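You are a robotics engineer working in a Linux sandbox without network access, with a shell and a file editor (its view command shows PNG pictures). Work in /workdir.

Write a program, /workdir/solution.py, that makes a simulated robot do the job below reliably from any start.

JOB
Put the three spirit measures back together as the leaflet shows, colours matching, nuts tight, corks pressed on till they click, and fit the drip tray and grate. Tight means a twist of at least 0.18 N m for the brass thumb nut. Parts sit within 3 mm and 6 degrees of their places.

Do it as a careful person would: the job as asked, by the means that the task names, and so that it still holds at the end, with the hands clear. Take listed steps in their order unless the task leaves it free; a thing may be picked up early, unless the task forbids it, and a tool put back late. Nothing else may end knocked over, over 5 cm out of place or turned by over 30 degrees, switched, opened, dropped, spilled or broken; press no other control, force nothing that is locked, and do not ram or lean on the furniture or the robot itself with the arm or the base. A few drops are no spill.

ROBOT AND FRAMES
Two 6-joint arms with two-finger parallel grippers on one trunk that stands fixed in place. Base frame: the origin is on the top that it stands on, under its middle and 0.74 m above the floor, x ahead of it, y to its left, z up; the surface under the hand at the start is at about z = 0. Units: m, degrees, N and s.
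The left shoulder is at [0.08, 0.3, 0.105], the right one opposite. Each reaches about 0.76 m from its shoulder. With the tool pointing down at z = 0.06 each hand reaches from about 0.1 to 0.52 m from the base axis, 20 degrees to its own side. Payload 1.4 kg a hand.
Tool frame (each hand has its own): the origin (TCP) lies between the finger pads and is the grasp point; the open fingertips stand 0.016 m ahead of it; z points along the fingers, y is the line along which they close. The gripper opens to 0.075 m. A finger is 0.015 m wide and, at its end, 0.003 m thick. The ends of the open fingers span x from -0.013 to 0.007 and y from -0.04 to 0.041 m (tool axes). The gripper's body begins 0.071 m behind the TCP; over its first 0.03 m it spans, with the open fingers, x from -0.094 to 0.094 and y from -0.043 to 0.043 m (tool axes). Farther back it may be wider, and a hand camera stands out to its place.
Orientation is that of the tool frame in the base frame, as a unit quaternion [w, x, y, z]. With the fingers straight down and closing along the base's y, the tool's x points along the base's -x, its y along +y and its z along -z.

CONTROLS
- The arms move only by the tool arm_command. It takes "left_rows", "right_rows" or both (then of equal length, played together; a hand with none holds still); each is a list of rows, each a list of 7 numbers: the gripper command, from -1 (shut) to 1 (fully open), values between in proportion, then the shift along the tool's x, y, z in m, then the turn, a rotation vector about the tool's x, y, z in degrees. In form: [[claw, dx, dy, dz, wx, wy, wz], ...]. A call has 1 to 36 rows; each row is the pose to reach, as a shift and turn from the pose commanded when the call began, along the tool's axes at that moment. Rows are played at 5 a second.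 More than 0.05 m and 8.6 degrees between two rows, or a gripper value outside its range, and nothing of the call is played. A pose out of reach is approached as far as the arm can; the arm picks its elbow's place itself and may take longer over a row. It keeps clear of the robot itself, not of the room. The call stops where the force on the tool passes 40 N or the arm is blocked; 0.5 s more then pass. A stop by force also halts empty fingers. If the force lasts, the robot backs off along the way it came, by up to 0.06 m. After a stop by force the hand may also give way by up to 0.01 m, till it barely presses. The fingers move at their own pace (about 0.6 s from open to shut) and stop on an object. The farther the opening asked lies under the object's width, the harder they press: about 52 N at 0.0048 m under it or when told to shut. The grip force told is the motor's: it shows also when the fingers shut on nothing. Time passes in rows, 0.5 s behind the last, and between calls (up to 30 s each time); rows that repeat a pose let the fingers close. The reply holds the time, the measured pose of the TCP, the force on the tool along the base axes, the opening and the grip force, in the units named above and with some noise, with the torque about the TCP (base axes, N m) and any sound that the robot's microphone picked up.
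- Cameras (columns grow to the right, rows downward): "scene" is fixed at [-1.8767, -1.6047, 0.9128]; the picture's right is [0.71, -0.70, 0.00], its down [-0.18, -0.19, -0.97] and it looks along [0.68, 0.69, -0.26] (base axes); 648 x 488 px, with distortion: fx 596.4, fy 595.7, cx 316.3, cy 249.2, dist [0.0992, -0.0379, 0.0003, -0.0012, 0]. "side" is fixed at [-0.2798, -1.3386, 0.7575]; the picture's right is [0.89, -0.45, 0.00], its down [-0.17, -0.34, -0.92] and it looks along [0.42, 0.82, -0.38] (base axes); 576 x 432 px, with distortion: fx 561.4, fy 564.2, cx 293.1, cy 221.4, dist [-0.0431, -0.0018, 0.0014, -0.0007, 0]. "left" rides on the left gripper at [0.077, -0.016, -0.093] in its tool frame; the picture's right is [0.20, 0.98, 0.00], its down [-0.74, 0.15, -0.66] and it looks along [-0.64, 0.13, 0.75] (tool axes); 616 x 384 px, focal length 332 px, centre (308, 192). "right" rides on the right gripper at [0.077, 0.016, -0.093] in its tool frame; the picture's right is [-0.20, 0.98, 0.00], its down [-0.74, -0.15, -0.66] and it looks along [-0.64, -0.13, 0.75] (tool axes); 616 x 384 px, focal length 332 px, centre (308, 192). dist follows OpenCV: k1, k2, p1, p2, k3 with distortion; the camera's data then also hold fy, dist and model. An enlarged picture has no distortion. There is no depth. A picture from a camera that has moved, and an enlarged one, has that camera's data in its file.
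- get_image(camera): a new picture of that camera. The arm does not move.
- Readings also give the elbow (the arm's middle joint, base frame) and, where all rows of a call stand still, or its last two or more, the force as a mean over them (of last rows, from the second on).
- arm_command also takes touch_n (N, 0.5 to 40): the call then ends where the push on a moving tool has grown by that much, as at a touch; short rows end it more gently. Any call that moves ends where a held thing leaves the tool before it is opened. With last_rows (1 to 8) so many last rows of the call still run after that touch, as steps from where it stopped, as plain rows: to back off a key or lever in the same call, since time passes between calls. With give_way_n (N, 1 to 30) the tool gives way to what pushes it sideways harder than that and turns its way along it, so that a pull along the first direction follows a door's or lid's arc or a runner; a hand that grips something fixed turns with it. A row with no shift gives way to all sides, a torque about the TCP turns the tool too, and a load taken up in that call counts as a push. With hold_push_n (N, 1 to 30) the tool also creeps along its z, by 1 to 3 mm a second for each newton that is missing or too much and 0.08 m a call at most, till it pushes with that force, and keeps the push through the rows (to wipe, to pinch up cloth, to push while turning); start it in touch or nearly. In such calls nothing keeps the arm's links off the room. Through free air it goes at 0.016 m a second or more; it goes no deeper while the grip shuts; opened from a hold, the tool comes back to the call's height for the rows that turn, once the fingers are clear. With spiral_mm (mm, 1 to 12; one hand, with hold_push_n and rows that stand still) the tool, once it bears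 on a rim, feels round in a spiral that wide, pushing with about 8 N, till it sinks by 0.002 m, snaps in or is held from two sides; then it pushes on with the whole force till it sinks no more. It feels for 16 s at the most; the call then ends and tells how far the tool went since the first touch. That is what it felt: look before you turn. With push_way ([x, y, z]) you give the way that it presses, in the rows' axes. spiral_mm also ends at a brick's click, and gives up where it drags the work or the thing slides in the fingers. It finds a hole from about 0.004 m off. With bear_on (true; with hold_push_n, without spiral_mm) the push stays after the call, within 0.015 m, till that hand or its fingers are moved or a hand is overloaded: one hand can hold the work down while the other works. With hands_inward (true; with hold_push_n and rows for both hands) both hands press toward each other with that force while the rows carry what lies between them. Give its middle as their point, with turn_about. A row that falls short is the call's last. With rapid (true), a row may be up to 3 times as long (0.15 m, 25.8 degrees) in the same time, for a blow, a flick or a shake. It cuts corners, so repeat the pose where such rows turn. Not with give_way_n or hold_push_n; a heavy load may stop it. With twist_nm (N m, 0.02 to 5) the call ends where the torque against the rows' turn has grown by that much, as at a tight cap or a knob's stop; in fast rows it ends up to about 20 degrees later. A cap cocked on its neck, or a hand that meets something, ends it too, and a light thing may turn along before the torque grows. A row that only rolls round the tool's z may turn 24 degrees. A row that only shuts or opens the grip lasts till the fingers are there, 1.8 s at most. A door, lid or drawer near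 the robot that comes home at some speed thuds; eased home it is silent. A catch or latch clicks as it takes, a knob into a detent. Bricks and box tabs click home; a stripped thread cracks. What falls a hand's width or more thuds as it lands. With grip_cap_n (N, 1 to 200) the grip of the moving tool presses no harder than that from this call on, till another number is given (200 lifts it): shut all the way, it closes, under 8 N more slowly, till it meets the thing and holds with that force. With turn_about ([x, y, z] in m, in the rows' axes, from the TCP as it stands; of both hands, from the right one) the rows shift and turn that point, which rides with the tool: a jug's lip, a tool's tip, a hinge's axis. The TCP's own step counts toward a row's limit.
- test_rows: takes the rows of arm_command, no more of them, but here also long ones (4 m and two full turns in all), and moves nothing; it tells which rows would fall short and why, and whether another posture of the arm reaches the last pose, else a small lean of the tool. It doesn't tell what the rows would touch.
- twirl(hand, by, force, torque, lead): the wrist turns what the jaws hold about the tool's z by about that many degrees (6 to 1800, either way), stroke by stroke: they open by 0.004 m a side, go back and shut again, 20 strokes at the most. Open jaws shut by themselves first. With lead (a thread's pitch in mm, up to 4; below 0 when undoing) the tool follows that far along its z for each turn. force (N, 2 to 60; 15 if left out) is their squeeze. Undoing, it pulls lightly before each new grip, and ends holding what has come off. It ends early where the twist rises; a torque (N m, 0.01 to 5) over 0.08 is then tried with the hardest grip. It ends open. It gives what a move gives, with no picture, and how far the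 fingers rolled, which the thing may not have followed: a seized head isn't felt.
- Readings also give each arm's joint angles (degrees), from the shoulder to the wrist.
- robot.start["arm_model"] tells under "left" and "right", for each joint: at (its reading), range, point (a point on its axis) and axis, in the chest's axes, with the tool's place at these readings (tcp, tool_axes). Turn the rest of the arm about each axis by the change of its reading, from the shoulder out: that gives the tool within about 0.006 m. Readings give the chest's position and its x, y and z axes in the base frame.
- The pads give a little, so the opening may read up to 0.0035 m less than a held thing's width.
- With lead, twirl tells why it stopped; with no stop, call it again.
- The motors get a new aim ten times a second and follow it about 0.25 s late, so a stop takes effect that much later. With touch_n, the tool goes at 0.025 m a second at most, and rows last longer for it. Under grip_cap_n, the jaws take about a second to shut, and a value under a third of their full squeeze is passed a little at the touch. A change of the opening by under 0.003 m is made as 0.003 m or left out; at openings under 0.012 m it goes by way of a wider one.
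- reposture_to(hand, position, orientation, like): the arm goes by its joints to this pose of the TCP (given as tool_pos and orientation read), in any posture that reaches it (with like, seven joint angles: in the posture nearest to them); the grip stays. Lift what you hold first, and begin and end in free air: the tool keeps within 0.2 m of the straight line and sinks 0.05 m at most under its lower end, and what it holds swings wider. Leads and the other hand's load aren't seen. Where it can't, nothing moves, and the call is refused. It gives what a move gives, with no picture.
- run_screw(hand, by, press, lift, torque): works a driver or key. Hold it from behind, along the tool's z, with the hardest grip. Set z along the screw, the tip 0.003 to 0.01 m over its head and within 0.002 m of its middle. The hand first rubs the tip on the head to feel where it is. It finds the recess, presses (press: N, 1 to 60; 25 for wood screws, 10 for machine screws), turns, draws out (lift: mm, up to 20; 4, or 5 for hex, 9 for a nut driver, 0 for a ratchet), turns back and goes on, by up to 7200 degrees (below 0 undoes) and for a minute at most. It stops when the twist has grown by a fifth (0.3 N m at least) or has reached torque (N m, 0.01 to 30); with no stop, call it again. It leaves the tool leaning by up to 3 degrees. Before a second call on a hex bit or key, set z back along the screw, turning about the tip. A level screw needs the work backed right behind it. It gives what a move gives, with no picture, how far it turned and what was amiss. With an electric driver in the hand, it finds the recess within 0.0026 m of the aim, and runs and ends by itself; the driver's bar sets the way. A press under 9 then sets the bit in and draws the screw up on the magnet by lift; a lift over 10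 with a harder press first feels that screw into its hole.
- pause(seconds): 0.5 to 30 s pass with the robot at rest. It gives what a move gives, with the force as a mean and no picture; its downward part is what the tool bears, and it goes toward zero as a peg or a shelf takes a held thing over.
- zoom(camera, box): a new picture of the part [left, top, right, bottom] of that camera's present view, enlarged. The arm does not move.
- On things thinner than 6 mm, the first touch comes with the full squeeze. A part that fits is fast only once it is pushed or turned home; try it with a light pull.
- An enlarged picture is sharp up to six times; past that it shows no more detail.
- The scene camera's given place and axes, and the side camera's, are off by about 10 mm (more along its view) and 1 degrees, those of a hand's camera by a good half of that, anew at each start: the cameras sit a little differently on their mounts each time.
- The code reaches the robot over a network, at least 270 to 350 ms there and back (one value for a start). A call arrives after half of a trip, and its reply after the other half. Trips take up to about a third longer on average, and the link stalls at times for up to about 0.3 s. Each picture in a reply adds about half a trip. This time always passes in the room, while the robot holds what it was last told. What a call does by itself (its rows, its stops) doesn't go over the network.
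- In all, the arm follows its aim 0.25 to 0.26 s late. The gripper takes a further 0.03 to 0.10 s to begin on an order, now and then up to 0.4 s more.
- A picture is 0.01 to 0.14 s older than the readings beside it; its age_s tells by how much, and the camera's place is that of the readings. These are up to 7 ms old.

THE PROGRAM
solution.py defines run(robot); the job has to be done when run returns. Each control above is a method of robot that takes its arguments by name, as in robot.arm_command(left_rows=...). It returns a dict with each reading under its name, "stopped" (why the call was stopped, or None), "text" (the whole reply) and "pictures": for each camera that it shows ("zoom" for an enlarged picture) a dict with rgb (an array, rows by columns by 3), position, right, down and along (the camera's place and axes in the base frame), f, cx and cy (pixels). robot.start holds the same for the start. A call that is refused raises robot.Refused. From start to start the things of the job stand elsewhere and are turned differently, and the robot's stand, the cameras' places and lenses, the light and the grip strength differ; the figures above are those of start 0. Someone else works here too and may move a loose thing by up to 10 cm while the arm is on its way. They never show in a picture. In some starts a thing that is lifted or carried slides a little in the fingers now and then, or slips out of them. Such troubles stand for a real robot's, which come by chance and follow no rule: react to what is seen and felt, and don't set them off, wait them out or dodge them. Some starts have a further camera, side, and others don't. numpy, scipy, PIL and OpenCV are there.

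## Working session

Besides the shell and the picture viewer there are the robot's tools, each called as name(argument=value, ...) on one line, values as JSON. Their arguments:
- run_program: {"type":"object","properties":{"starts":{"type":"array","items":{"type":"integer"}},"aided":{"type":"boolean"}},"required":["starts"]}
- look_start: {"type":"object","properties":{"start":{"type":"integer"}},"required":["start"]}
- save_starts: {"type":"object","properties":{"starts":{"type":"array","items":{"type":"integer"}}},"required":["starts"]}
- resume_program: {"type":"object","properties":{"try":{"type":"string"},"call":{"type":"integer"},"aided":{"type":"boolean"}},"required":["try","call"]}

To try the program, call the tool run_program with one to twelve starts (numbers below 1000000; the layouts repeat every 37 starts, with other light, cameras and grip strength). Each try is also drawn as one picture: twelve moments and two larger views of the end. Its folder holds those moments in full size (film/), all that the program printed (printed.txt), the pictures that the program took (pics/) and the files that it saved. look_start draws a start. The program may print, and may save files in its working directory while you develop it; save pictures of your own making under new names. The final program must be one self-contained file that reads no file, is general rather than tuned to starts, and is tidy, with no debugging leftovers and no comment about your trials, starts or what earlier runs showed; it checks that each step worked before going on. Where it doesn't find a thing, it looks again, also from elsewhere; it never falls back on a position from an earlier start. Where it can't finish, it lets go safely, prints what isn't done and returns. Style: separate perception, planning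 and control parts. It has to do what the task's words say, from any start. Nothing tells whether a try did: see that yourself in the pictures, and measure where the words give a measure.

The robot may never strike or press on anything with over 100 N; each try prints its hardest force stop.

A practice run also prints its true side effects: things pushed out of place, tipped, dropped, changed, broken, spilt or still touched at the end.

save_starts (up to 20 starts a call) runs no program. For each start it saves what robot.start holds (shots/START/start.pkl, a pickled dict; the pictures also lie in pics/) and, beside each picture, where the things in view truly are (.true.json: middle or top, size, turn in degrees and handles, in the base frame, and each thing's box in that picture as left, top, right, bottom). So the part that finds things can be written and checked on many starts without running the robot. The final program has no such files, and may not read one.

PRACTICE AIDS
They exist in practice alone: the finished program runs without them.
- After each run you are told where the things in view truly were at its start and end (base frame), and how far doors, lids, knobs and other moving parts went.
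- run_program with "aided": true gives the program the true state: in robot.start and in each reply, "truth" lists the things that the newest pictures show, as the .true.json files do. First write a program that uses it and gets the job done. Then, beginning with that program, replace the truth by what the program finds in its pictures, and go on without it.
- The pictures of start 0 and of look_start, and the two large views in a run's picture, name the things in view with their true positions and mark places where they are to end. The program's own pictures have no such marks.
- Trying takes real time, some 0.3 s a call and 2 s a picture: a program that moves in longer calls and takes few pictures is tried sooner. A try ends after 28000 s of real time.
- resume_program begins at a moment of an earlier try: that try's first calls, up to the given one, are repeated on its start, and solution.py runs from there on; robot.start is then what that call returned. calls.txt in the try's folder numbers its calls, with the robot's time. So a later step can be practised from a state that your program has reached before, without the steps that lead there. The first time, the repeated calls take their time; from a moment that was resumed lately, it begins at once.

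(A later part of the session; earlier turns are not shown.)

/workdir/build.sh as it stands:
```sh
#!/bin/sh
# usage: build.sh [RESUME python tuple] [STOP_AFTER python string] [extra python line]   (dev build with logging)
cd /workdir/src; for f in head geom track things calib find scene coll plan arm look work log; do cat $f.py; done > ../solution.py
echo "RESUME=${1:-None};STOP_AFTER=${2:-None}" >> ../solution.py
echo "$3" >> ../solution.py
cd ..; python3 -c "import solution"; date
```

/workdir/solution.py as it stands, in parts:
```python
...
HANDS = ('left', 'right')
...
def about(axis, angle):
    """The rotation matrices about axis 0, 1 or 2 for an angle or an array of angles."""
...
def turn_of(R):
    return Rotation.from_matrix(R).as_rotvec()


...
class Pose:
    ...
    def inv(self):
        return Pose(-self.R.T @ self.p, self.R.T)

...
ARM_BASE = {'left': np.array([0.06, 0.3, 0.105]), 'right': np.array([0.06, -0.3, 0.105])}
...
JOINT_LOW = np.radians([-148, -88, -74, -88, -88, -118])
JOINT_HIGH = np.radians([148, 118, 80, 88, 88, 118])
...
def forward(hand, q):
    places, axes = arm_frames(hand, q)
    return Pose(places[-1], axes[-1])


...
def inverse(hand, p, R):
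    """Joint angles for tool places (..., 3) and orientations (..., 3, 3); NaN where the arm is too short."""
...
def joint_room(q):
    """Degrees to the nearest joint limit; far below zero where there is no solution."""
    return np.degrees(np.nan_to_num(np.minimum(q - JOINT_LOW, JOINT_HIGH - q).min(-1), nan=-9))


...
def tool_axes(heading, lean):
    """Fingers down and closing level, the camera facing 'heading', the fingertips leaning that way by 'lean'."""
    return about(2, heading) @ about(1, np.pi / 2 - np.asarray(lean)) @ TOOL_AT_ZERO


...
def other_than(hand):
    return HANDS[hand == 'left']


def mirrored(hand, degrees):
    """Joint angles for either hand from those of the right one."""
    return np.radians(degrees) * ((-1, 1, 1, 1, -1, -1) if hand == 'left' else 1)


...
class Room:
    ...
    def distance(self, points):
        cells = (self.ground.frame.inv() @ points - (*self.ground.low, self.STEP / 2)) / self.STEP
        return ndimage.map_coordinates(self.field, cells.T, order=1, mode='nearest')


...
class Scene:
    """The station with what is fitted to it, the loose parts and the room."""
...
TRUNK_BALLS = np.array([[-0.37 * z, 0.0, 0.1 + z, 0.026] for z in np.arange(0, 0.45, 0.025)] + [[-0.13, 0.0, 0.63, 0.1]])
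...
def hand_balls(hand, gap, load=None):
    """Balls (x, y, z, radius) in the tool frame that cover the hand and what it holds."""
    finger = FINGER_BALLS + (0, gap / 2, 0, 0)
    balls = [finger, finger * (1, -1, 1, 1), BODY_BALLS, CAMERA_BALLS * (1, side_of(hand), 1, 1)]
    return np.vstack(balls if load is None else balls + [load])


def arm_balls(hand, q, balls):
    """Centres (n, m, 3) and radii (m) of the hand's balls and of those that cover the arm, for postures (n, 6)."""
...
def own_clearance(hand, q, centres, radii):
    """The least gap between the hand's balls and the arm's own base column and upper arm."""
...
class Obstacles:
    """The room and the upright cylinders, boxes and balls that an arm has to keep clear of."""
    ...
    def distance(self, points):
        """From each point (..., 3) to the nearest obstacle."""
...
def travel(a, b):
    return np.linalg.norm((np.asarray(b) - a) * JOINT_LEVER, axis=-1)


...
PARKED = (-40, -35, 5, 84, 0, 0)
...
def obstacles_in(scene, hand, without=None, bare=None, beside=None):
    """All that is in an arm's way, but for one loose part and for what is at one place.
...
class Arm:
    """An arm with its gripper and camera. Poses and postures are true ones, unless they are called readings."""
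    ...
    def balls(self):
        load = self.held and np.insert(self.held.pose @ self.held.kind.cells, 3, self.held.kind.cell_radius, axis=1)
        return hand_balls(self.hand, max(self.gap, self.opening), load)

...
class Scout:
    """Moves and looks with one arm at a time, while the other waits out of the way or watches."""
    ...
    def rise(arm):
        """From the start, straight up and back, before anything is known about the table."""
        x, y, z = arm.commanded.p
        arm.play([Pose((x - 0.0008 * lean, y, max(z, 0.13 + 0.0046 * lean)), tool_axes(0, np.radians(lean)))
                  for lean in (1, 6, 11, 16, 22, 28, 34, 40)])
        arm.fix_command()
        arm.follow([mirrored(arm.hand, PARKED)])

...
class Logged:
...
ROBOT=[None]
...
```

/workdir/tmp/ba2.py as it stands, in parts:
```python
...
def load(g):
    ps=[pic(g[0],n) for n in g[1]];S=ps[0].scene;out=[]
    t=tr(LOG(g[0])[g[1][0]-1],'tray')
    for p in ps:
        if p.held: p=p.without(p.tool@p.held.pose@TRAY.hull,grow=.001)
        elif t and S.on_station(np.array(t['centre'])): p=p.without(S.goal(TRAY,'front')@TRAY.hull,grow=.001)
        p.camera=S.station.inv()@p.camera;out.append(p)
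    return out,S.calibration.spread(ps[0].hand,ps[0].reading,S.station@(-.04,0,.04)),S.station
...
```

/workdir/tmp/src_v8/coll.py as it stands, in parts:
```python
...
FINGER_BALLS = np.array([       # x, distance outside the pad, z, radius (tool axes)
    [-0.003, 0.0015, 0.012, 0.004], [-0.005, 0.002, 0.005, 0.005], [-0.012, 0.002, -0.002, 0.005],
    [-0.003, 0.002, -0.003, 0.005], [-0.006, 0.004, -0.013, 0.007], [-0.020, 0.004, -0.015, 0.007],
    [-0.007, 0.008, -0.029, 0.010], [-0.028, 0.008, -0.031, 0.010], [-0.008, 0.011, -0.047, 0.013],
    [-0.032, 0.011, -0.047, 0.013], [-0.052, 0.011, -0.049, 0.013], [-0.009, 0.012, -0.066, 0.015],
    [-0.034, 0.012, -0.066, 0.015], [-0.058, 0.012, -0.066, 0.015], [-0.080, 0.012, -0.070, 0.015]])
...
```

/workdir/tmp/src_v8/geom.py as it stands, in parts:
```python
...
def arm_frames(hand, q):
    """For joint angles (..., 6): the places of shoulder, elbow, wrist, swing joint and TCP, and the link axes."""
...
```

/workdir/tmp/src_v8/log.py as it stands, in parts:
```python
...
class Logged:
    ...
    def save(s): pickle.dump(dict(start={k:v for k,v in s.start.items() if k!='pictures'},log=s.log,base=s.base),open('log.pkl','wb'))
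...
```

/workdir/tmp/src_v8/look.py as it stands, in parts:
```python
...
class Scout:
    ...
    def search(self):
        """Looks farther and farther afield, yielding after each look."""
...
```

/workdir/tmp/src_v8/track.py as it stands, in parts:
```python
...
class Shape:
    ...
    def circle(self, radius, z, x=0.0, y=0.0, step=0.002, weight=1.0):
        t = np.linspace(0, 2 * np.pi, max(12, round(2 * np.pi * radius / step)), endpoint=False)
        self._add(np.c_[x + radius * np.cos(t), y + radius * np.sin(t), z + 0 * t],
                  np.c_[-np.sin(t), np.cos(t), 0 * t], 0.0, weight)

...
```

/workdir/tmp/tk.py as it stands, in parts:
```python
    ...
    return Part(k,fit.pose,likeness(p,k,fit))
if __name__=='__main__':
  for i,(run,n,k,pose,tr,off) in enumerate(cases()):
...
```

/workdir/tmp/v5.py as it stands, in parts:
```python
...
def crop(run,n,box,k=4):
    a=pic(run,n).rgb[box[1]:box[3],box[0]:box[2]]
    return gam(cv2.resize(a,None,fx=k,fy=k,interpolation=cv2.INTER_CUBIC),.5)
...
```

```bash
cd /workdir; for s in 20 21 24 25 30 27 31; do echo "== $s"; grep -n "TROUBLE\|  #" runs/035_start$s/notes.txt | cut -c1-260 | awk '!seen[substr($0,index($0," ")+6,90)]++' | head -14; done; python3 - <<'E'
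import pickle
o=pickle.load(open('/workdir/runs/026_start0/out.pkl','rb'))
import collections,re
print(collections.Counter(re.sub(r'\d+','N',t)[-160:] for q,t in o).most_common(5))
print([t for q,t in o if 'short' in t][3])
E
```

```text
== 20
59: 182   # stopped in row 4 (left hand): the force on the tool changed by as much as was asked; the commanded pose now lies on the row's line, as far along as the tool got
240: 535   # stopped in row 5 (right hand): the force on the tool changed by as much as was asked; the commanded pose now lies on the row's line, as far along as the tool got
373: 847   # stopped in row 2 (left hand): the torque grew by the amount asked; the commanded pose is now the measured one
432: 977   # stopped in row 11 (left hand): the torque grew by the amount asked; the commanded pose is now the measured one
444:1003   # stopped in row 4 (right hand): the held thing left the tool; the commanded pose is now the measured one
445:1003 TROUBLE the right arm was held up: stopped in row 4 (right hand): the held thing left the tool; the commanded pose is now the measured one
449:1014 TROUBLE the pose is out of reach
454:1034   # left hand out of reach, approached as far as the arm can: row 1 (row 1: the arm would meet the robot's body; short by 0.005 m and 0.0 degrees)
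455:1034 TROUBLE the left arm was held up: out of reach
456:1036   # left hand out of reach, approached as far as the arm can: row 2 (row 2: the arm would meet the robot's body; short by 0.01 m and 1.0 degrees)
462:1041   # left hand out of reach, approached as far as the arm can: row 3 (row 3: the arm would meet the robot's body; short by 0.007 m and 1.0 degrees)
483:1056   # stopped in row 4 (left hand): the force on the tool changed by as much as was asked; the commanded pose now lies on the row's line, as far along as the tool got
== 21
63: 136 TROUBLE the ring is no longer there
70: 159   # stopped in row 6 (left hand): the force on the tool changed by as much as was asked; the commanded pose now lies on the row's line, as far along as the tool got
231: 440   # stopped in row 6 (right hand): the force on the tool changed by as much as was asked; the commanded pose now lies on the row's line, as far along as the tool got
358: 737   # stopped in row 7 (left hand): the torque grew by the amount asked; the commanded pose is now the measured one
367: 747   # right hand out of reach, approached as far as the arm can: row 19 (row 19: the arm would meet the robot's body; short by 0.005 m and 5.0 degrees)
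368: 747 TROUBLE the right arm was held up: out of reach
369: 749   # right hand out of reach, approached as far as the arm can: row 7 (row 7: the arm would meet the robot's body; short by 0.004 m and 4.0 degrees)
371: 751   # right hand out of reach, approached as far as the arm can: row 5 (row 5: the arm would meet the robot's body; short by 0.004 m and 4.0 degrees)
373: 753   # right hand out of reach, approached as far as the arm can: row 6 (row 6: the arm would meet the robot's body; short by 0.003 m and 3.0 degrees)
== 24
64: 158 TROUBLE the fingers did not close on the ring
199: 418   # stopped in row 3 (right hand): the force on the tool changed by as much as was asked; the commanded pose now lies on the row's line, as far along as the tool got
283: 590   # right hand out of reach, approached as far as the arm can: row 3 (row 3: the arm would meet the robot's body; short by 0.008 m and 0.0 degrees)
284: 590 TROUBLE the right arm was held up: out of reach
289: 663 TROUBLE no yellow head is to be found
307: 688   # right hand out of reach, approached as far as the arm can: row 18 (row 18: the arm would meet the robot's body; short by 0.006 m and 3.0 degrees)
310: 693 TROUBLE neither hand can get a useful grip on the yellow head
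387: 897   # stopped in row 8 (right hand): the torque grew by the amount asked; the commanded pose is now the measured one
394: 904   # stopped in row 5 (right hand): the torque grew by the amount asked; the commanded pose is now the measured one
461:1054   # stopped in row 9 (right hand): the torque grew by the amount asked; the commanded pose is now the measured one
525:1200   # stopped in row 8 (right hand): the torque grew by the amount asked; the commanded pose is now the measured one
556:1253   # heard: snap
567:1276   # stopped in row 6 (right hand): the force on the tool changed by as much as was asked; the commanded pose now lies on the row's line, as far along as the tool got
629:1398 TROUBLE the tray is no longer there
== 25
84: 178   # left hand out of reach, approached as far as the arm can: row 1 (row 1: the arm would meet the robot's body; short by 0.006 m and 1.0 degrees)
85: 178 TROUBLE the left arm was held up: out of reach
115: 238 TROUBLE the pose is out of reach
116: 239   # heard: thud | stopped in row 11 (left hand): the held thing left the tool; the commanded pose is now the measured one
117: 239 TROUBLE the left arm was held up: stopped in row 11 (left hand): the held thing left the tool; the commanded pose is now the measured one
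141: 282   # left hand out of reach, approached as far as the arm can: row 2 (row 2: the arm would meet the robot's body; short by 0.011 m and 0.0 degrees)
189: 382 TROUBLE neither hand can get a useful grip on the float
== 30
130: 264   # stopped in row 6 (right hand): the force on the tool changed by as much as was asked; the commanded pose now lies on the row's line, as far along as the tool got
300: 585   # right hand out of reach, approached as far as the arm can: row 3 (row 3: the arm would meet the robot's body; short by 0.007 m and 0.0 degrees)
301: 585 TROUBLE the right arm was held up: out of reach
305: 599   # right hand out of reach, approached as far as the arm can: row 2 (row 2: the arm would meet the robot's body; short by 0.004 m and 0.0 degrees)
310: 613   # right hand out of reach, approached as far as the arm can: row 1 (row 1: the arm would meet the robot's body; short by 0.005 m and 1.0 degrees)
365: 759   # stopped in row 35 (left hand): the torque grew by the amount asked; the commanded pose is now the measured one
370: 766   # stopped in row 2 (left hand): the torque grew by the amount asked; the commanded pose is now the measured one
430: 901   # stopped in row 17 (left hand): the torque grew by the amount asked; the commanded pose is now the measured one
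443: 968 TROUBLE no nut is to be found
461: 996 TROUBLE the fingers did not close on the nut
462:1026 TROUBLE the left arm has no free way
467:1084 TROUBLE no nut is to be found
485:1109 TROUBLE the fingers did not close on the nut
== 27
87: 190 TROUBLE the ring does not go down into its place
151: 300 TROUBLE the fingers did not close on the ring
181: 358   # stopped in row 8 (left hand): the held thing left the tool; the commanded pose is now the measured one
182: 358 TROUBLE the left arm was held up: stopped in row 8 (left hand): the held thing left the tool; the commanded pose is now the measured one
252: 480   # stopped in row 1 (left hand): the force on the tool passed its limit at 44 N (the readings are from after the stop); the commanded pose is now the measured one
253: 480 TROUBLE the left arm was held up: stopped in row 1 (left hand): the force on the tool passed its limit at 44 N (the readings are from after the stop); the commanded pose is now the measured one
615:1226 TROUBLE the green head is no longer there
696:1418   # left hand out of reach, approached as far as the arm can: row 1 (row 1: joint 4 at its end (1 is at the shoulder); short by 0.005 m and 2.0 degrees)
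697:1418 TROUBLE the left arm was held up: out of reach
== 31
65: 159   # stopped in row 5 (right hand): the force on the tool changed by as much as was asked; the commanded pose now lies on the row's line, as far along as the tool got
276: 561   # stopped in row 4 (right hand): the force on the tool changed by as much as was asked; the commanded pose now lies on the row's line, as far along as the tool got
353: 766   # stopped in row 24 (left hand): the torque grew by the amount asked; the commanded pose is now the measured one
363: 779   # stopped in row 3 (left hand): the torque grew by the amount asked; the commanded pose is now the measured one
372: 792   # left hand out of reach, approached as far as the arm can: row 2 (row 2: the arm would meet the other arm; short by 0.005 m and 0.0 degrees)
373: 792 TROUBLE the left arm was held up: out of reach
377: 806   # left hand out of reach, approached as far as the arm can: row 1 (row 1: the arm would meet the other arm; short by 0.008 m and 0.0 degrees)
430: 969   # stopped in row 26 (right hand): the torque grew by the amount asked; the commanded pose is now the measured one
490:1104   # stopped in row 29 (right hand): the torque grew by the amount asked; the commanded pose is now the measured one
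519:1155   # heard: snap
558:1235   # stopped in row 5 (right hand): the force on the tool changed by as much as was asked; the commanded pose now lies on the row's line, as far along as the tool got
639:1423   # stopped in row 4 (right hand): the force on the tool changed by as much as was asked; the commanded pose now lies on the row's line, as far along as the tool got
[(", N, N, N, N, N, N, N, N, N, N, N (row N: the arm would meet the robot's body; short by N.N m and N.N degrees; no clear posture reaches the last pose from here)", 253), ('every row is in reach', 22), ('; short by N.N m and N.N degrees; no clear posture reaches the last pose from here; it does with the tool turned by [N.N, N.N, N.N] degrees about the base axes)', 16), (' short by N.N m and N.N degrees; no clear posture reaches the last pose from here; it does with the tool turned by [N.N, N.N, -N.N] degrees about the base axes)', 12), (' short by N.N m and N.N degrees; no clear posture reaches the last pose from here; it does with the tool turned by [-N.N, N.N, N.N] degrees about the base axes)', 12)]
right hand would fall short: row 9, 10, 11, 12, 13, 14, 15, 16, 17, 23, 24, 25, 26, 27, 28, 29, 30, 31, 32, 33, 34, 35, 36 (row 9: the arm would meet the robot's body; short by 0.006 m and 2.0 degrees; no clear posture reaches the last pose from here; it does with the tool turned by [10.0, 5.0, -10.0] degrees about the base axes)
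```

```bash
cd /workdir; python3 - <<'E'
import pickle,glob,json
f=glob.glob('shots/*/start.pkl')[0]
s=pickle.load(open(f,'rb'))
print(json.dumps(s['arm_model'])[:2500])
print([k for k in s])
E
cat tmp/rp.py; cat tmp/sc.py | head -60
```

```text
{"left": {"at": [0.56, 4.3, 0.0, 100.08, 76.22, 89.63, 0.63], "range": [[-148.0, 173.0], [-88.0, 118.0], [0.0, 0.0], [2.0, 175.0], [-88.0, 88.0], [2.0, 178.0], [-118.0, 118.0]], "point": [[0.06, 0.3, -0.0409], [0.08, 0.2998, 0.0], [0.08, 0.2998, 0.0], [0.0998, 0.2996, 0.2633], [0.352, 0.2971, 0.2605], [0.3907, 0.2968, 0.1861], [0.3509, 0.297, 0.1512]], "axis": [[0.0, 0.0, -1.0], [0.0097, 1.0, 0.0], [0.0, 0.0, 0.0], [0.0097, 1.0, 0.0], [0.0097, 1.0, 0.0], [0.9999, -0.0097, -0.0105], [0.0106, 0.0063, 0.9999]], "slides": [false, false, false, false, false, false, false], "tcp": [0.3055, 0.2961, 0.0207], "tool_axes": [[-0.9999, -0.0013, 0.0106], [-0.0014, 1.0, -0.0063], [-0.0106, -0.0063, -0.9999]]}, "right": {"at": [0.47, 25.92, 0.0, 73.44, 82.25, 89.65, 0.34], "range": [[-148.0, 173.0], [-88.0, 118.0], [0.0, 0.0], [2.0, 175.0], [-88.0, 88.0], [2.0, 178.0], [-118.0, 118.0]], "point": [[0.06, -0.3, -0.0409], [0.08, -0.2998, 0.0], [0.08, -0.2998, 0.0], [0.1954, -0.2989, 0.2375], [0.4469, -0.2968, 0.2569], [0.4843, -0.2965, 0.1818], [0.4438, -0.2966, 0.1476]], "axis": [[0.0, 0.0, 1.0], [-0.0083, 1.0, 0.0], [0.0, 0.0, 0.0], [-0.0083, 1.0, 0.0], [-0.0083, 1.0, 0.0], [-0.9996, -0.0083, 0.0281], [-0.0282, 0.0058, -0.9996]], "slides": [false, false, false, false, false, false, false], "tcp": [0.3961, -0.296, 0.0179], "tool_axes": [[-0.9996, -0.0024, 0.0282], [-0.0022, 1.0, 0.0059], [-0.0282, 0.0058, -0.9996]]}}
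['stopped', 'text', 'time_s', 'left_tool_pos', 'left_orientation', 'left_contact_force', 'left_wrist_torque', 'left_finger_gap', 'left_grip_force', 'left_joint angles', 'left_elbow', 'right_tool_pos', 'right_orientation', 'right_contact_force', 'right_wrist_torque', 'right_finger_gap', 'right_grip_force', 'right_joint angles', 'right_elbow', 'chest position', 'chest axes', 'pictures', 'arm_model']
"replay helpers: pic(run,n) -> Picture with camera; scene_at(run,n)"
from sc import *
import functools
@functools.lru_cache(None)
def LOG(run): return load2('/workdir/runs/'+run)
def pic(run,n):
    e=LOG(run)[n-1];v=e['view'];p=Picture(picdata(e),Pose(*v['cam']));p.hand=v['hand'];p.reading=v['reading'];p.tint=tint_of(p.rgb)-v['tint'];p.blocked=cv2.imdecode(v['blocked'],0);p.gap=v['gap']
    p.tool=p.camera@Pose(*v['mount']).inv();p.held=v['held'] and Part(KN[v['held'][0]],Pose(*v['held'][1:]))
    S=p.scene=Scene();S.calibration.state=v['state'].copy();S.calibration.covariance=v['cov'].copy();S.calibration.mounts[p.hand]=Pose(*v['mount'])
    return p
class U(pickle.Unpickler):
    def persistent_load(s,k):
        if k[0]=='kind': return KN[k[1]]
        if k[0]=='room': u=U(open(s.folder+'/room.pkl','rb'));return u.load()
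        return globals()[k[1].lstrip('_')] if k[0]=='class' else None
def state(run,n):
    u=U(open(f'/workdir/runs/{run}/state_{n}.pkl','rb'));u.folder='/workdir/runs/'+run;return u.load()
import sys;sys.path.insert(0,'/workdir');sys.path.insert(0,'/workdir/tmp')
from devlib import *
globals().update(libs())
KN={k.name:k for k in NEEDED}
def scenes():
    for run,d in pickle.load(open('/workdir/tmp/scenes.pkl','rb')).items():
        S=Scene();S.calibration.state[:3]=d['station'];S.loose=[Part(KN[n],Pose(p,R),t) for n,p,R,t in d['loose'] if t>.23]
        R=S.room=Room.__new__(Room);R.field=d['field'];R.height=d['height'];R.ground=Ground.__new__(Ground);R.ground.__dict__.update(d['ground']);R.ground.frame=Pose(*d['frame'])
        W=Fitter.__new__(Fitter);W.scene=S
        yield run[-7:],S,W
```

```bash
cd /workdir; cat > tmp/probe_gen.py <<'E'
from sc import *
import time
rng=np.random.default_rng(3)
def obst(hand):
    S=Scene();o=obstacles_in(S,hand);o.balls[len(TRUNK_BALLS):,3]-=0.02;return o
def parts(hand,o,q,gap):
    b=hand_balls(hand,gap);c,r=arm_balls(hand,q,b)
    t=Obstacles();own=own_clearance(hand,q,c[:,:len(b)],b[:,3])
    return own,(t.distance(c)-r).min(1),(o.distance(c)-r).min(1)
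def clear(hand,o,q,gap):
    own,_,al=parts(hand,o,q,gap);return np.where(joint_room(q)>0.5,np.minimum(own,al),-1)
def poses(hand,centre,rad,n,zmax):
    a=rng.uniform(-np.pi,np.pi,n);r=rng.uniform(*rad,n)
    p=np.c_[centre[0]+r*np.cos(a),centre[1]+r*np.sin(a),0.01+zmax*rng.uniform(size=n)**2]
    R=tool_axes(rng.uniform(-np.pi,np.pi,n),np.radians(rng.uniform(-60,95,n)))@about(0,rng.normal(size=n)*0.08)
    q=inverse(hand,p,R);return q[joint_room(q)>2]
out=[];t0=time.time()
for hand,N in (('right',130),('left',70)):
  o=obst(hand);q0=mirrored(hand,PARKED)
  for kind,share in (('A',2),('B',1.2),('C',.6),('D',1.2)):
    done=0
    while done<N*share:
        gap=rng.choice([0.0,0.03,0.05,0.075])
        if kind=='A': q=poses(hand,ARM_BASE[hand],(0.04,0.24),400,0.2)
        if kind=='B': q=poses(hand,(-.02,0),(0.04,0.2),400,0.35)
        if kind=='D': q=poses(hand,ARM_BASE[other_than(hand)],(0.04,0.25),1500,0.25)
        if kind=='C': q=rng.uniform(JOINT_LOW,JOINT_HIGH,(300,6));q=q[forward(hand,q).p[:,2]>0.02]
        own,tr,al=parts(hand,o,q,gap);c=np.minimum(own,al)
        m={'A':own<=al,'B':(tr<=own)&(tr<=al+1e-6),'C':c<9,'D':(al<tr-1e-4)&(al<own)}[kind]&(c>-0.025)&(c<-0.005)
        for qc in q[m][:3]:
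            s=qc+rng.normal(size=(150,6))*0.2;cs=clear(hand,o,s,gap);s=s[cs>0.035]
            if not len(s): continue
            qs=s[travel(qc,s).argmin()]
            route=None
            for via in ([],[(qs+q0)/2+np.radians([0,-15,-15,0,0,0])],[np.r_[qs[0],q0[1:]]],[np.r_[qs[0],np.radians([-20,-30,60]),qs[4:]]]):
                cs=np.array([q0,*via,qs]);f=np.vstack([np.linspace(a,b,15) for a,b in zip(cs,cs[1:])])
                if clear(hand,o,f,gap).min()>0.028: route=f;break
            if route is None: continue
            d=np.r_[0,np.cumsum(np.abs(np.diff(route,axis=0)).max(1)+1e-9)];route=np.array([np.interp(np.linspace(0,d[-1],10)[1:],d,col) for col in route.T]).T
            s=qc+rng.normal(size=(60,6))*0.15;cs=clear(hand,o,s,gap);s=s[(cs>-0.03)&(cs<-0.005)]
            q2=s[0] if len(s) else qc
            rows=np.vstack([route,np.linspace(qs,qc,14)[1:],[qs],np.linspace(qs,q2,14)[1:]])
            out.append((hand,kind,gap,rows));done+=1
  print(hand,len(out),time.time()-t0)
pickle.dump(out,open('probes.pkl','wb'))
E
cd tmp; timeout 500 python3 probe_gen.py
cat > exp5.py <<'E'
def run(robot):
    ROBOT[0]=Logged(robot)
    S=Scene();arms={h:Arm(robot,h,S.calibration) for h in HANDS}
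    for a in arms.values(): Scout.rise(a)
    out=[]
    for hand,kind,gap,qs in pickle.load(open('/workdir/tmp/probes.pkl','rb')):
        arm=arms[hand];P=arm.commanded.inv()@forward(hand,qs)
        try: t=robot.test_rows(**{hand+'_rows':[[2*gap/.075-1,*map(float,p.p),*map(float,np.degrees(turn_of(p.R)))] for p in P]})
        except robot.Refused as e: t={'text':'REFUSED '+str(e)}
        out.append(t['text'])
        if len(out)%100==0: pickle.dump(out,open('out.pkl','wb'))
    pickle.dump(out,open('out.pkl','wb'));print(out[0][:300],[a.reading for a in arms.values()])
E
cd ..; cp solution.py tmp/solution_035.py; ./build.sh None None "exec(open('/workdir/tmp/exp5.py').read())"
```

```text
right 651 11.852205991744995
left 1008 17.439767122268677
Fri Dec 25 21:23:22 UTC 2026
```

run_program(starts=[0])

```text
start 0: the program ran to its end; ended at 382 s after 1014 calls; force stops 0; side effects: none; picture: runs/036_start0/film.png
truly, at the start (base frame, m): orange seal ring middle [0.464, -0.259, 0.004], turned 13.0 degrees; blue float middle [0.318, 0.267, 0.009], turned 101.0 degrees; red-banded sight tube middle [0.137, -0.072, 0.028], turned 174.0 degrees; red measure head middle [0.365, -0.374, 0.01], turned -139.0 degrees; orange seal ring middle [0.479, -0.179, 0.004], turned 2.0 degrees; blue float middle [0.245, 0.231, 0.009], turned 172.0 degrees; green-banded sight tube middle [0.517, -0.114, 0.035], turned 93.0 degrees; green measure head middle [0.166, -0.251, 0.01], turned -82.0 degrees; orange seal ring middle [0.247, 0.303, 0.004], turned 6.0 degrees; blue float middle [0.435, 0.158, 0.009], turned 101.0 degrees; yellow-banded sight tube middle [0.312, 0.049, 0.045], turned 178.0 degrees; yellow measure head middle [0.18,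 -0.139, 0.01], turned -108.0 degrees; black drip tray middle [0.569, 0.113, 0.009], turned 59.0 degrees; steel drip grate middle [0.473, -0.464, 0.013], turned -106.0 degrees; brass thumb nut middle [0.159, -0.384, 0.006], turned -69.0 degrees; bottle cork middle [0.365, 0.036, 0.012], turned 90.0 degrees
truly, at the end (base frame, m): orange seal ring middle [0.464, -0.259, 0.004], turned 13.0 degrees; blue float middle [0.318, 0.267, 0.009], turned 101.0 degrees; red-banded sight tube middle [0.137, -0.072, 0.028], turned 174.0 degrees; red measure head middle [0.365, -0.374, 0.01], turned -139.0 degrees; orange seal ring middle [0.479, -0.179, 0.004], turned 2.0 degrees; blue float middle [0.245, 0.231, 0.009], turned 172.0 degrees; green-banded sight tube middle [0.517, -0.114, 0.035], turned 93.0 degrees; green measure head middle [0.166, -0.251, 0.01], turned -82.0 degrees; orange seal ring middle [0.247, 0.303, 0.004], turned 6.0 degrees; blue float middle [0.435, 0.158, 0.009], turned 101.0 degrees; yellow-banded sight tube middle [0.312, 0.049, 0.045], turned 178.0 degrees; yellow measure head middle [0.18, -0.139, 0.01], turned -108.0 degrees; black drip tray middle [0.569, 0.113, 0.009], turned 59.0 degrees; steel drip grate middle [0.473, -0.464, 0.013], turned -106.0 degrees; brass thumb nut middle [0.159, -0.384, 0.006], turned -69.0 degrees; bottle cork middle [0.365, 0.036, 0.012], turned 90.0 degrees
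right hand would fall short: row 22 (row 22: the arm would meet the robot's body; short by 0.01 m and 2.0 degrees; another posture of the arm reaches the last pose) [array([ 0.6689, -0.6123,  0.0866,  1.4599,  0.0074, -0.0104]), array([-0.6982, -0.6042,  0.0826,  1.4565,  0.0069, -0.0065])]
```

```bash
cd /workdir/tmp; cat > probe_an.py <<'E'
from sc import *
import re,collections
P=pickle.load(open('probes.pkl','rb'));T=pickle.load(open('../runs/036_start0/out.pkl','rb'))
free=[];pairs=[];cnt=collections.Counter()
for (hand,kind,gap,qs),t in zip(P,T):
    m=re.search(r'fall short: row ([\d, ]+) \(row (\d+): ([^;]*);',t)
    short=set(int(x)-1 for x in m.group(1).replace(' ','').split(',')) if m else set()
    why=m.group(3) if m else t[:30]
    cnt[kind,why,'route' if short and min(short)<9 else '']+=1
    for i,q in enumerate(qs):
        if i not in short: free.append((hand,kind,gap,q))
        elif i>9 and i!=22 and i-1 not in short: pairs.append((hand,kind,gap,qs[i-1],q,why if i==min(short) else '?'))
if __name__=='__main__':
  for k,v in sorted(cnt.items()): print(k,v)
  print(len(free),len(pairs))
  def obst(hand):
    S=Scene();o=obstacles_in(S,hand);o.balls[len(TRUNK_BALLS):,3]-=0.02;return o
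  O={h:obst(h) for h in HANDS};t=Obstacles()
  def parts(hand,q,gap):
    q=q[None];b=hand_balls(hand,gap);c,r=arm_balls(hand,q,b)
    return own_clearance(hand,q,c[:,:len(b)],b[:,3])[0],(t.distance(c)-r).min(),(O[hand].distance(c)-r).min()
  for k in 'ABCD':
    for gaps in ((0,),(0.03,0.05),(0.075,)):
      v=np.array([min(parts(h,(a+b)/2,g)) for h,kk,g,a,b,w in pairs if kk==k and g in gaps])*1000
      print(k,gaps,len(v),np.percentile(v,[0,5,25,50,75,95,100]).round(1))
E
python3 probe_an.py
```

```text
('A', 'every row is in reach', '') 95
('A', 'joint 4 at its end (1 is at the shoulder)', 'route') 22
('A', 'joint 4, 6 at its end (1 is at the shoulder)', '') 1
('A', 'joint 4, 6 at its end (1 is at the shoulder)', 'route') 1
('A', 'joint 6 at its end (1 is at the shoulder)', '') 3
('A', 'joint 6 at its end (1 is at the shoulder)', 'route') 6
('A', "the arm would meet the robot's body", '') 267
('A', "the arm would meet the robot's body", 'route') 7
('B', 'every row is in reach', '') 4
('B', 'joint 4 at its end (1 is at the shoulder)', 'route') 52
('B', 'joint 5 at its end (1 is at the shoulder)', 'route') 1
('B', 'joint 6 at its end (1 is at the shoulder)', 'route') 5
('B', 'the arm would meet the other arm', '') 9
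('B', 'the arm would meet the other arm', 'route') 3
('B', "the arm would meet the robot's body", '') 155
('B', "the arm would meet the robot's body", 'route') 13
('C', 'every row is in reach', '') 33
('C', 'joint 1 at its end (1 is at the shoulder)', 'route') 1
('C', 'joint 4 at its end (1 is at the shoulder)', '') 1
('C', 'joint 4 at its end (1 is at the shoulder)', 'route') 13
('C', 'joint 6 at its end (1 is at the shoulder)', '') 2
('C', 'joint 6 at its end (1 is at the shoulder)', 'route') 1
('C', "the arm can't take that pose from this posture", 'route') 6
('C', 'the arm is stretched', '') 2
('C', 'the arm is stretched', 'route') 2
('C', 'the arm would meet the other arm', '') 10
('C', 'the arm would meet the other arm', 'route') 1
('C', "the arm would meet the robot's body", '') 49
('D', 'every row is in reach', '') 2
('D', 'joint 4 at its end (1 is at the shoulder)', 'route') 20
('D', 'joint 4, 6 at its end (1 is at the shoulder)', 'route') 1
('D', 'joint 6 at its end (1 is at the shoulder)', '') 1
('D', 'joint 6 at its end (1 is at the shoulder)', 'route') 2
('D', "the arm can't take that pose from this posture", 'route') 3
('D', 'the arm is stretched', 'route') 1
('D', 'the arm would meet the other arm', '') 106
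('D', 'the arm would meet the other arm', 'route') 4
('D', "the arm would meet the robot's body", '') 77
('D', "the arm would meet the robot's body", 'route') 26
25236 1371
A (0,) 162 [-26.8 -17.1  -8.9  -3.8   3.3  19.9  30. ]
A (0.03, 0.05) 246 [-27.3 -18.3 -10.6  -5.    3.8  18.9  46.2]
A (0.075,) 70 [-21.6 -16.4 -10.6  -5.6   2.   24.6  29.4]
B (0,) 68 [-23.9 -18.4  -2.8  11.6  19.3  30.1  39.6]
B (0.03, 0.05) 233 [-23.3 -15.7  -6.3   3.4  11.5  20.6  50.2]
B (0.075,) 87 [-22.4 -16.   -9.9  -6.2  -2.2   9.5  20.6]
C (0,) 29 [-17.6 -13.9  -9.6  -3.9   4.1  25.9  36.5]
C (0.03, 0.05) 66 [-49.5 -20.8  -8.5   2.1  12.1  26.4  41.9]
C (0.075,) 47 [-14.2 -11.1  -6.1   0.5   9.3  42.6  47.3]
D (0,) 80 [-25.1 -14.9   1.8  15.   23.6  38.6  46.5]
D (0.03, 0.05) 200 [-28.  -18.3  -3.3  12.7  24.7  38.7  61.5]
D (0.075,) 83 [-27.5 -17.2  -5.2   4.   16.4  35.   40.4]
```

```bash
cd /workdir; python3 -c "
from PIL import Image
a=Image.open('start0/pics/000_side.png').convert('RGB');print(a.size)
a.crop((130,20,460,330)).resize((990,930),Image.LANCZOS).save('tmp/m.png')"
```

```text
(576, 432)
```

View /workdir/tmp/m.png

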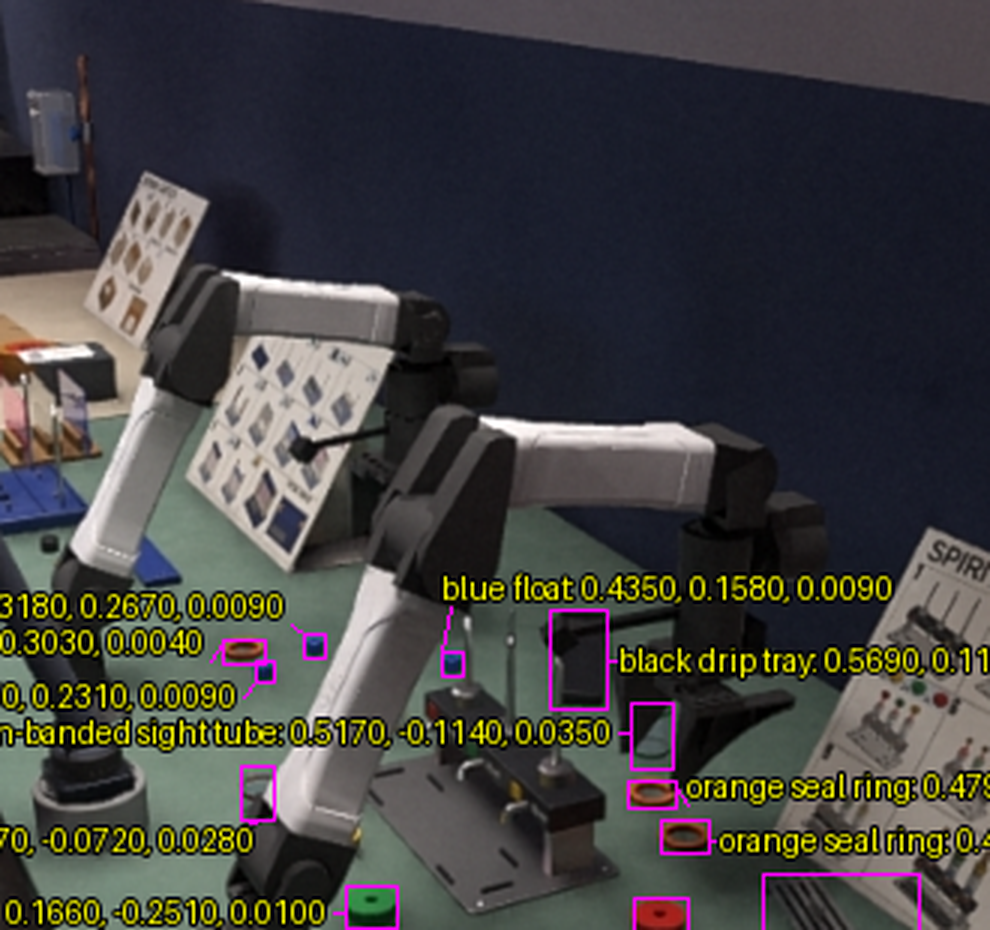

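```bash
cd /workdir/tmp; cat > probe_fit.py <<'E'
from probe_an import *
# work in right-hand terms
M=np.array([-1,1,1,1,-1,-1])
cv=lambda h,q:q*M if h=='left' else q
QF=np.array([cv(h,q) for h,k,g,q in free]);QF=QF[np.unique(QF.round(5),axis=0,return_index=True)[1]]
QA=np.array([cv(p[0],p[3]) for p in pairs]);QB=np.array([cv(p[0],p[4]) for p in pairs]);WHY=np.array([p[5] for p in pairs]);GAP=np.array([p[2] for p in pairs]);KIND=np.array([p[1] for p in pairs])
ok=np.array([w=='?' or 'meet' in w for w in WHY]);QA,QB,WHY,GAP,KIND=QA[ok],QB[ok],WHY[ok],GAP[ok],KIND[ok]
def seg(c,a,b):
    d=b-a;t=(((c-a)*d).sum(-1)/(d*d).sum(-1)).clip(0,1);return np.linalg.norm(c-a-t[...,None]*d,axis=-1)
qo=mirrored('left',PARKED)
def table(q,gap=.075):
    b=hand_balls('right',gap);c,r=arm_balls('right',q,b);pl,ax=arm_frames('right',q)
    n=len(FINGER_BALLS)
    G={'tip':[i+j for i in range(6) for j in (0,n)],'fing':[i+j for i in range(6,n) for j in (0,n)],'palm':range(2*n,2*n+12),'motor':range(2*n+12,2*n+15),'stalk':range(2*n+15,2*n+19),'cam':[2*n+19],'upper':range(50,54),'fore':range(54,59),'wrist':range(59,62)}
    B=ARM_BASE['right'];O=ARM_BASE['left'];po,ao=arm_frames('left',qo)
    E={'col':seg(c,B*(1,1,0),B*(1,1,.6)),'sh':np.linalg.norm(c-pl[0][:,None],axis=-1),'up':seg(c,pl[0][:,None],pl[1][:,None]),
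       'foot':seg(c,np.zeros(3),np.array([0,0,.04])),'neck':seg(c,np.array([0,0,.04]),np.array([0,0,.1])),'pole':seg(c,np.array([0,0,.1]),np.array([-.37*.45,0,.55])),
       'ocol':seg(c,O*(1,1,0),O*(1,1,.6)),'osh':np.linalg.norm(c-po[0],axis=-1),'oup':seg(c,po[0],po[1])}
    out={}
    for g,i in G.items():
        for e,d in E.items():
            if g in('upper','fore') and e in('col','sh','up'): continue
            out[g,e]=(d[:,list(i)]-r[list(i)]).min(1)
    return out
if __name__=='__main__':
    F=table(QF);Bd=table(QB);print(len(QF),len(QB))
    thr={k:np.percentile(v,0.03) for k,v in F.items()}
    es=list(dict.fromkeys(e for g,e in F))
    print('      ',*['%6s'%e for e in es])
    for g in dict.fromkeys(g for g,e in F): print('%6s'%g,*['%6.0f'%(thr[g,e]*1000) if (g,e) in thr else '      ' for e in es])
    S=np.array([Bd[k]-thr[k] for k in F]);m=S.min(0);print(np.percentile(m,[5,25,50,75,90,95,99])*1000)
    ks=list(F);
    for k in set(S.argmin(0)): v=m[S.argmin(0)==k]*1000;len(v)>8 and print(ks[k],len(v),np.percentile(v,[25,50,75,95]).round())
E
python3 probe_fit.py
```

```text
24699 1361
          col     sh     up   foot   neck   pole   ocol    osh    oup
   tip     43     50     50     47     27     20     47     55     37
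  fing     53     46     46     49     26     16     56     48     37
  palm     77     65     65     62     35     20     70     56     50
 motor    100     83     83     86     54     25     68     56     53
 stalk     82     59     58     59     28     20     70     65     59
   cam     53     38     27     36     17      9     51     48     32
 upper                          80     41     36    305    306    265
  fore                          82     62     28    113     96     77
 wrist    113     76     76     61     50     17     75     55     35
[-11.896   -3.5353   1.5326  10.1773  25.7542  36.8306  54.8475]
('tip', 'col') 14 [-7.  2. 25. 48.]
('tip', 'sh') 35 [-4. -2.  1.  3.]
('tip', 'foot') 47 [-2.  2.  5. 10.]
('tip', 'neck') 20 [-8. -6.  0. 11.]
('tip', 'pole') 40 [-7. -3. -1.  4.]
('tip', 'ocol') 16 [-3.  9. 19. 33.]
('tip', 'osh') 29 [-5. -3.  1. 15.]
('tip', 'oup') 31 [-4. -2. 26. 49.]
('fing', 'col') 14 [10. 27. 37. 44.]
('fing', 'sh') 95 [-1.  2. 10. 24.]
('fing', 'foot') 69 [-3. -0.  6. 36.]
('fing', 'neck') 36 [-4. -3. -0.  4.]
('fing', 'pole') 80 [-2.  1.  3.  7.]
('fing', 'ocol') 41 [-2. 10. 17. 29.]
('fing', 'osh') 31 [-5. -2.  5. 24.]
('fing', 'oup') 58 [-1.  4. 13. 32.]
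('palm', 'sh') 31 [ 1. 20. 26. 33.]
('palm', 'pole') 10 [-6. -1.  3. 24.]
('palm', 'ocol') 11 [-4. 23. 31. 40.]
('palm', 'oup') 16 [-0. 20. 30. 42.]
('motor', 'sh') 30 [17. 22. 24. 32.]
('motor', 'pole') 11 [-9. -3. -0. 58.]
('stalk', 'sh') 25 [-4. -0.  8. 21.]
('stalk', 'up') 48 [ 2.  9. 22. 30.]
('stalk', 'pole') 13 [-9. -6. -3. -0.]
('cam', 'col') 11 [-3.  2.  4. 44.]
('cam', 'sh') 83 [-1.  2.  6. 10.]
('cam', 'up') 62 [ 1.  6. 12. 18.]
('cam', 'foot') 15 [-2.  5. 14. 39.]
('cam', 'neck') 9 [-9. -6.  1.  6.]
('cam', 'pole') 45 [-3.  1.  5. 30.]
('cam', 'oup') 10 [ 0.  8. 21. 32.]
('upper', 'oup') 26 [18. 23. 43. 77.]
('fore', 'pole') 30 [-5.  4. 11. 59.]
('wrist', 'neck') 10 [-3. 11. 15. 24.]
('wrist', 'pole') 24 [-6. -3.  0. 24.]
('wrist', 'ocol') 16 [-14.   1.   4.  14.]
('wrist', 'oup') 54 [-2.  7. 19. 50.]
```

```bash
cd /workdir/tmp; python3 - <<'E'
s=open('probe_an.py').read()
s=s.replace("    for i,q in enumerate(qs):\n","    if short and (min(short)<9 or 'meet' not in why): continue\n    for i,q in enumerate(qs):\n        if i>=22 and 22 in short: break\n")
open('probe_an.py','w').write(s)
E
python3 probe_fit.py; python3 - <<'E'
import sys;sys.path.insert(0,'/workdir/tmp')
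from probe_fit import *
F=table(QF);Bd=table(QB);thr={k:np.percentile(v,0.03) for k,v in F.items()}
S=np.array([Bd[k]-thr[k] for k in F]);m=S.min(0);ks=list(F)
np.set_printoptions(suppress=True,linewidth=150)
for i in np.flatnonzero((m>0.02)&(WHY!='?'))[::3]: print(KIND[i],WHY[i][-9:],np.degrees(QB[i]).round(),forward('right',QB[i]).p.round(2),ks[S[:,i].argmin()],round(m[i]*1000))
E
```

```text
19614 911
          col     sh     up   foot   neck   pole   ocol    osh    oup
   tip     45     51     51     46     27     21     48     55     38
  fing     52     47     46     49     26     19     57     48     37
  palm     76     64     64     64     35     25     68     57     51
 motor     98     82     82     85     54     26     67     56     54
 stalk     81     59     57     60     31     20     68     63     59
   cam     52     37     26     40     16      9     50     46     33
 upper                          95     51     40    305    306    264
  fore                          91     61     28    113     96     76
 wrist    112     76     76     58     51     18     75     55     36
[-13.0177  -3.9768   0.8865   9.207   23.3158  31.5284  47.6682]
('tip', 'col') 15 [-4.  1. 25. 41.]
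('tip', 'sh') 32 [-4. -1.  1.  3.]
('tip', 'foot') 26 [-3.  2.  4.  9.]
('tip', 'neck') 11 [-8. -1.  1. 10.]
('tip', 'pole') 21 [-7. -3. -0.  2.]
('tip', 'ocol') 10 [-9.  1. 13. 33.]
('tip', 'osh') 16 [-6. -3.  0. 14.]
('tip', 'oup') 19 [-5. -3. 34. 51.]
('fing', 'sh') 85 [-1.  2. 12. 23.]
('fing', 'foot') 39 [-3.  0.  5. 34.]
('fing', 'neck') 23 [-5. -3. -1.  5.]
('fing', 'pole') 44 [-5. -2.  1.  4.]
('fing', 'ocol') 23 [ 3. 11. 17. 27.]
('fing', 'osh') 18 [-5. -3.  4. 15.]
('fing', 'oup') 35 [-2.  3.  7. 27.]
('palm', 'sh') 21 [ 1. 21. 27. 35.]
('palm', 'oup') 10 [-1. 11. 27. 42.]
('motor', 'sh') 29 [17. 22. 25. 32.]
('stalk', 'sh') 20 [-4. -2.  4. 20.]
('stalk', 'up') 34 [ 1.  7. 16. 30.]
('stalk', 'pole') 9 [-8. -6. -3.  0.]
('cam', 'sh') 68 [-1.  1.  6. 11.]
('cam', 'up') 47 [ 1.  7. 12. 21.]
('cam', 'foot') 11 [-7. -1.  5. 24.]
('cam', 'pole') 27 [-3.  0.  4. 16.]
('cam', 'oup') 9 [-2.  6. 12. 28.]
('upper', 'oup') 15 [19. 23. 39. 54.]
('fore', 'pole') 17 [-7. -3.  5. 22.]
('wrist', 'pole') 14 [-7. -4. -2. 52.]
('wrist', 'ocol') 9 [-16.   2.   3.  13.]
('wrist', 'oup') 34 [-4.  6. 21. 45.]
A ot's body [ -69.  -29.   64.   44.  -41. -102.] [-0.01 -0.51  0.08] ('motor', 'sh') 23
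A ot's body [ 77. -24.  47.  68.   7.  64.] [ 0.03 -0.15  0.07] ('fing', 'sh') 23
A ot's body [70. -0. 48. 66. 26. 57.] [ 0.   -0.15  0.05] ('fing', 'foot') 39
A ot's body [44. 17. 53. 50. 32. 30.] [ 0.06 -0.15 -0.01] ('fing', 'col') 38
A ot's body [-85. -29.  49.  63.   3.  33.] [ 0.1  -0.43  0.07] ('palm', 'sh') 27
A ot's body [28. 20. 55. 48. 43. 41.] [ 0.09 -0.13  0.  ] ('palm', 'col') 43
A ot's body [-100.    1.   39.   71.    2.   22.] [ 0.06 -0.43  0.05] ('stalk', 'up') 47
A ot's body [-82. -32.  61.  47. -15.  48.] [ 0.07 -0.46  0.02] ('palm', 'sh') 21
A ot's body [-27.   2.  52.  61. -21. -52.] [ 0.11 -0.43  0.02] ('fing', 'sh') 24
A ot's body [-123.   16.   38.   75.    9.    9.] [ 0.03 -0.4   0.04] ('stalk', 'up') 30
A ot's body [ 95. -10.  40.  74.  -7. -24.] [ 0.09 -0.18  0.07] ('wrist', 'pole') 24
A ot's body [-73. -44.  71.  11.  21. -18.] [ 0.18 -0.52  0.06] ('wrist', 'up') 28
A ot's body [-99. -36.  64.  42.  23. -59.] [ 0.06 -0.47  0.02] ('motor', 'sh') 23
B ot's body [80. 39. -1. 49. 48. 71.] [-0.01  0.13  0.05] ('fing', 'foot') 24
C ot's body [-70. -39. -30. -63. -46. -81.] [-0.15 -0.15  0.68] ('upper', 'oup') 78
C other arm [ 86.   2.  18. -43.   9. -87.] [0.11 0.21 0.43] ('fing', 'oup') 54
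C ot's body [-87. -63. -60.  16. -11.   1.] [0.01 0.13 0.64] ('upper', 'oup') 24
D ot's body [ 84.  30.   5.  13. -16.  10.] [0.15 0.2  0.04] ('fing', 'ocol') 21
D ot's body [ 75.  42.  -2.  29.  28. -35.] [ 0.13  0.18 -0.04] ('palm', 'ocol') 42
D other arm [ 92.  24. -15.   6. -47.  11.] [0.16 0.26 0.28] ('stalk', 'oup') 22
D ot's body [ 86.  32.  10.  17.  13. -25.] [ 0.07  0.17 -0.02] ('fing', 'ocol') 28
D ot's body [ 86.  31.  11.  16. -21.   8.] [ 0.14  0.16 -0.  ] ('fing', 'ocol') 25
A ot's body [-97. -29.  59.  54.  15. -98.] [ 0.04 -0.47  0.02] ('motor', 'sh') 21
A ot's body [63.  1. 50. 75. 50. 27.] [-0.02 -0.15  0.1 ] ('palm', 'up') 26
A ot's body [23.  4. 62. 46. 44. 55.] [ 0.1  -0.13  0.02] ('motor', 'col') 27
A ot's body [107. -25.  56.  58.   2.  87.] [-0.03 -0.17  0.03] ('fing', 'sh') 22
A ot's body [-119.  -24.   59.   49.   -3. -102.] [-0.07 -0.43  0.02] ('motor', 'sh') 28
C other arm [ 73.  57. -62. -32.  74.  79.] [0.06 0.27 0.38] ('upper', 'oup') 36
D ot's body [ 92.  34.   8.  26. -47.  51.] [ 0.15  0.15 -0.  ] ('wrist', 'oup') 26
D other arm [ 97.  11. -27.  59.   3.  -8.] [0.   0.13 0.29] ('tip', 'oup') 46
D ot's body [ 85.  31.  22. -54. -31.   7.] [0.19 0.26 0.14] ('fing', 'oup') 30
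D ot's body [ 77.  59. -40.  82.  13.  81.] [0.08 0.15 0.  ] ('upper', 'oup') 22
D ot's body [ 71.  37.   2.  -3.  48. -35.] [0.14 0.25 0.06] ('tip', 'ocol') 21
D ot's body [81. 27.  7. 20. 13. -8.] [0.1  0.18 0.03] ('palm', 'oup') 40
```

```bash
cd /workdir/tmp; cat > p2.py <<'E'
from probe_fit import *
F=table(QF);Bd=table(QB);thr={k:np.percentile(v,0.03) for k,v in F.items()}
S=np.array([Bd[k]-thr[k] for k in F]);m=S.min(0);ks=list(F)
def loc(q):
    pl,ax=arm_frames('right',q);return ((pl[0]-pl[4])[:,None]@ax[4])[:,0]
LF,LB=loc(QF),loc(QB)
im=np.full((1000,1400,3),255,np.uint8)
for k,(lo,hi) in enumerate(((-.14,-.07),(-.07,-.025),(-.025,.025),(.025,.07),(.07,.14))):
    ox,oy=(k%3)*466+233,(k//3)*500+200
    px=lambda L:(int(ox+L[0]*1100),int(oy-L[2]*1100))
    for L in LF[(LF[:,1]>lo)&(LF[:,1]<hi)&(np.abs(LF[:,0])<.21)]: cv2.circle(im,px(L),1,(0,180,0),-1)
    for b in hand_balls('right',.075): cv2.circle(im,px(b),int(b[3]*1100),(120,120,120),1)
    for L,mm in zip(LB,m):
        if lo<L[1]<hi and abs(L[0])<.21: cv2.circle(im,px(L),3,(0,0,255) if mm>.012 else (255,0,0),-1)
    cv2.putText(im,f'y {lo}..{hi}',(ox-200,oy-170),0,.6,(0,0,0))
cv2.imwrite('m.png',im)
E
python3 p2.py
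```

```text
(no output)
```

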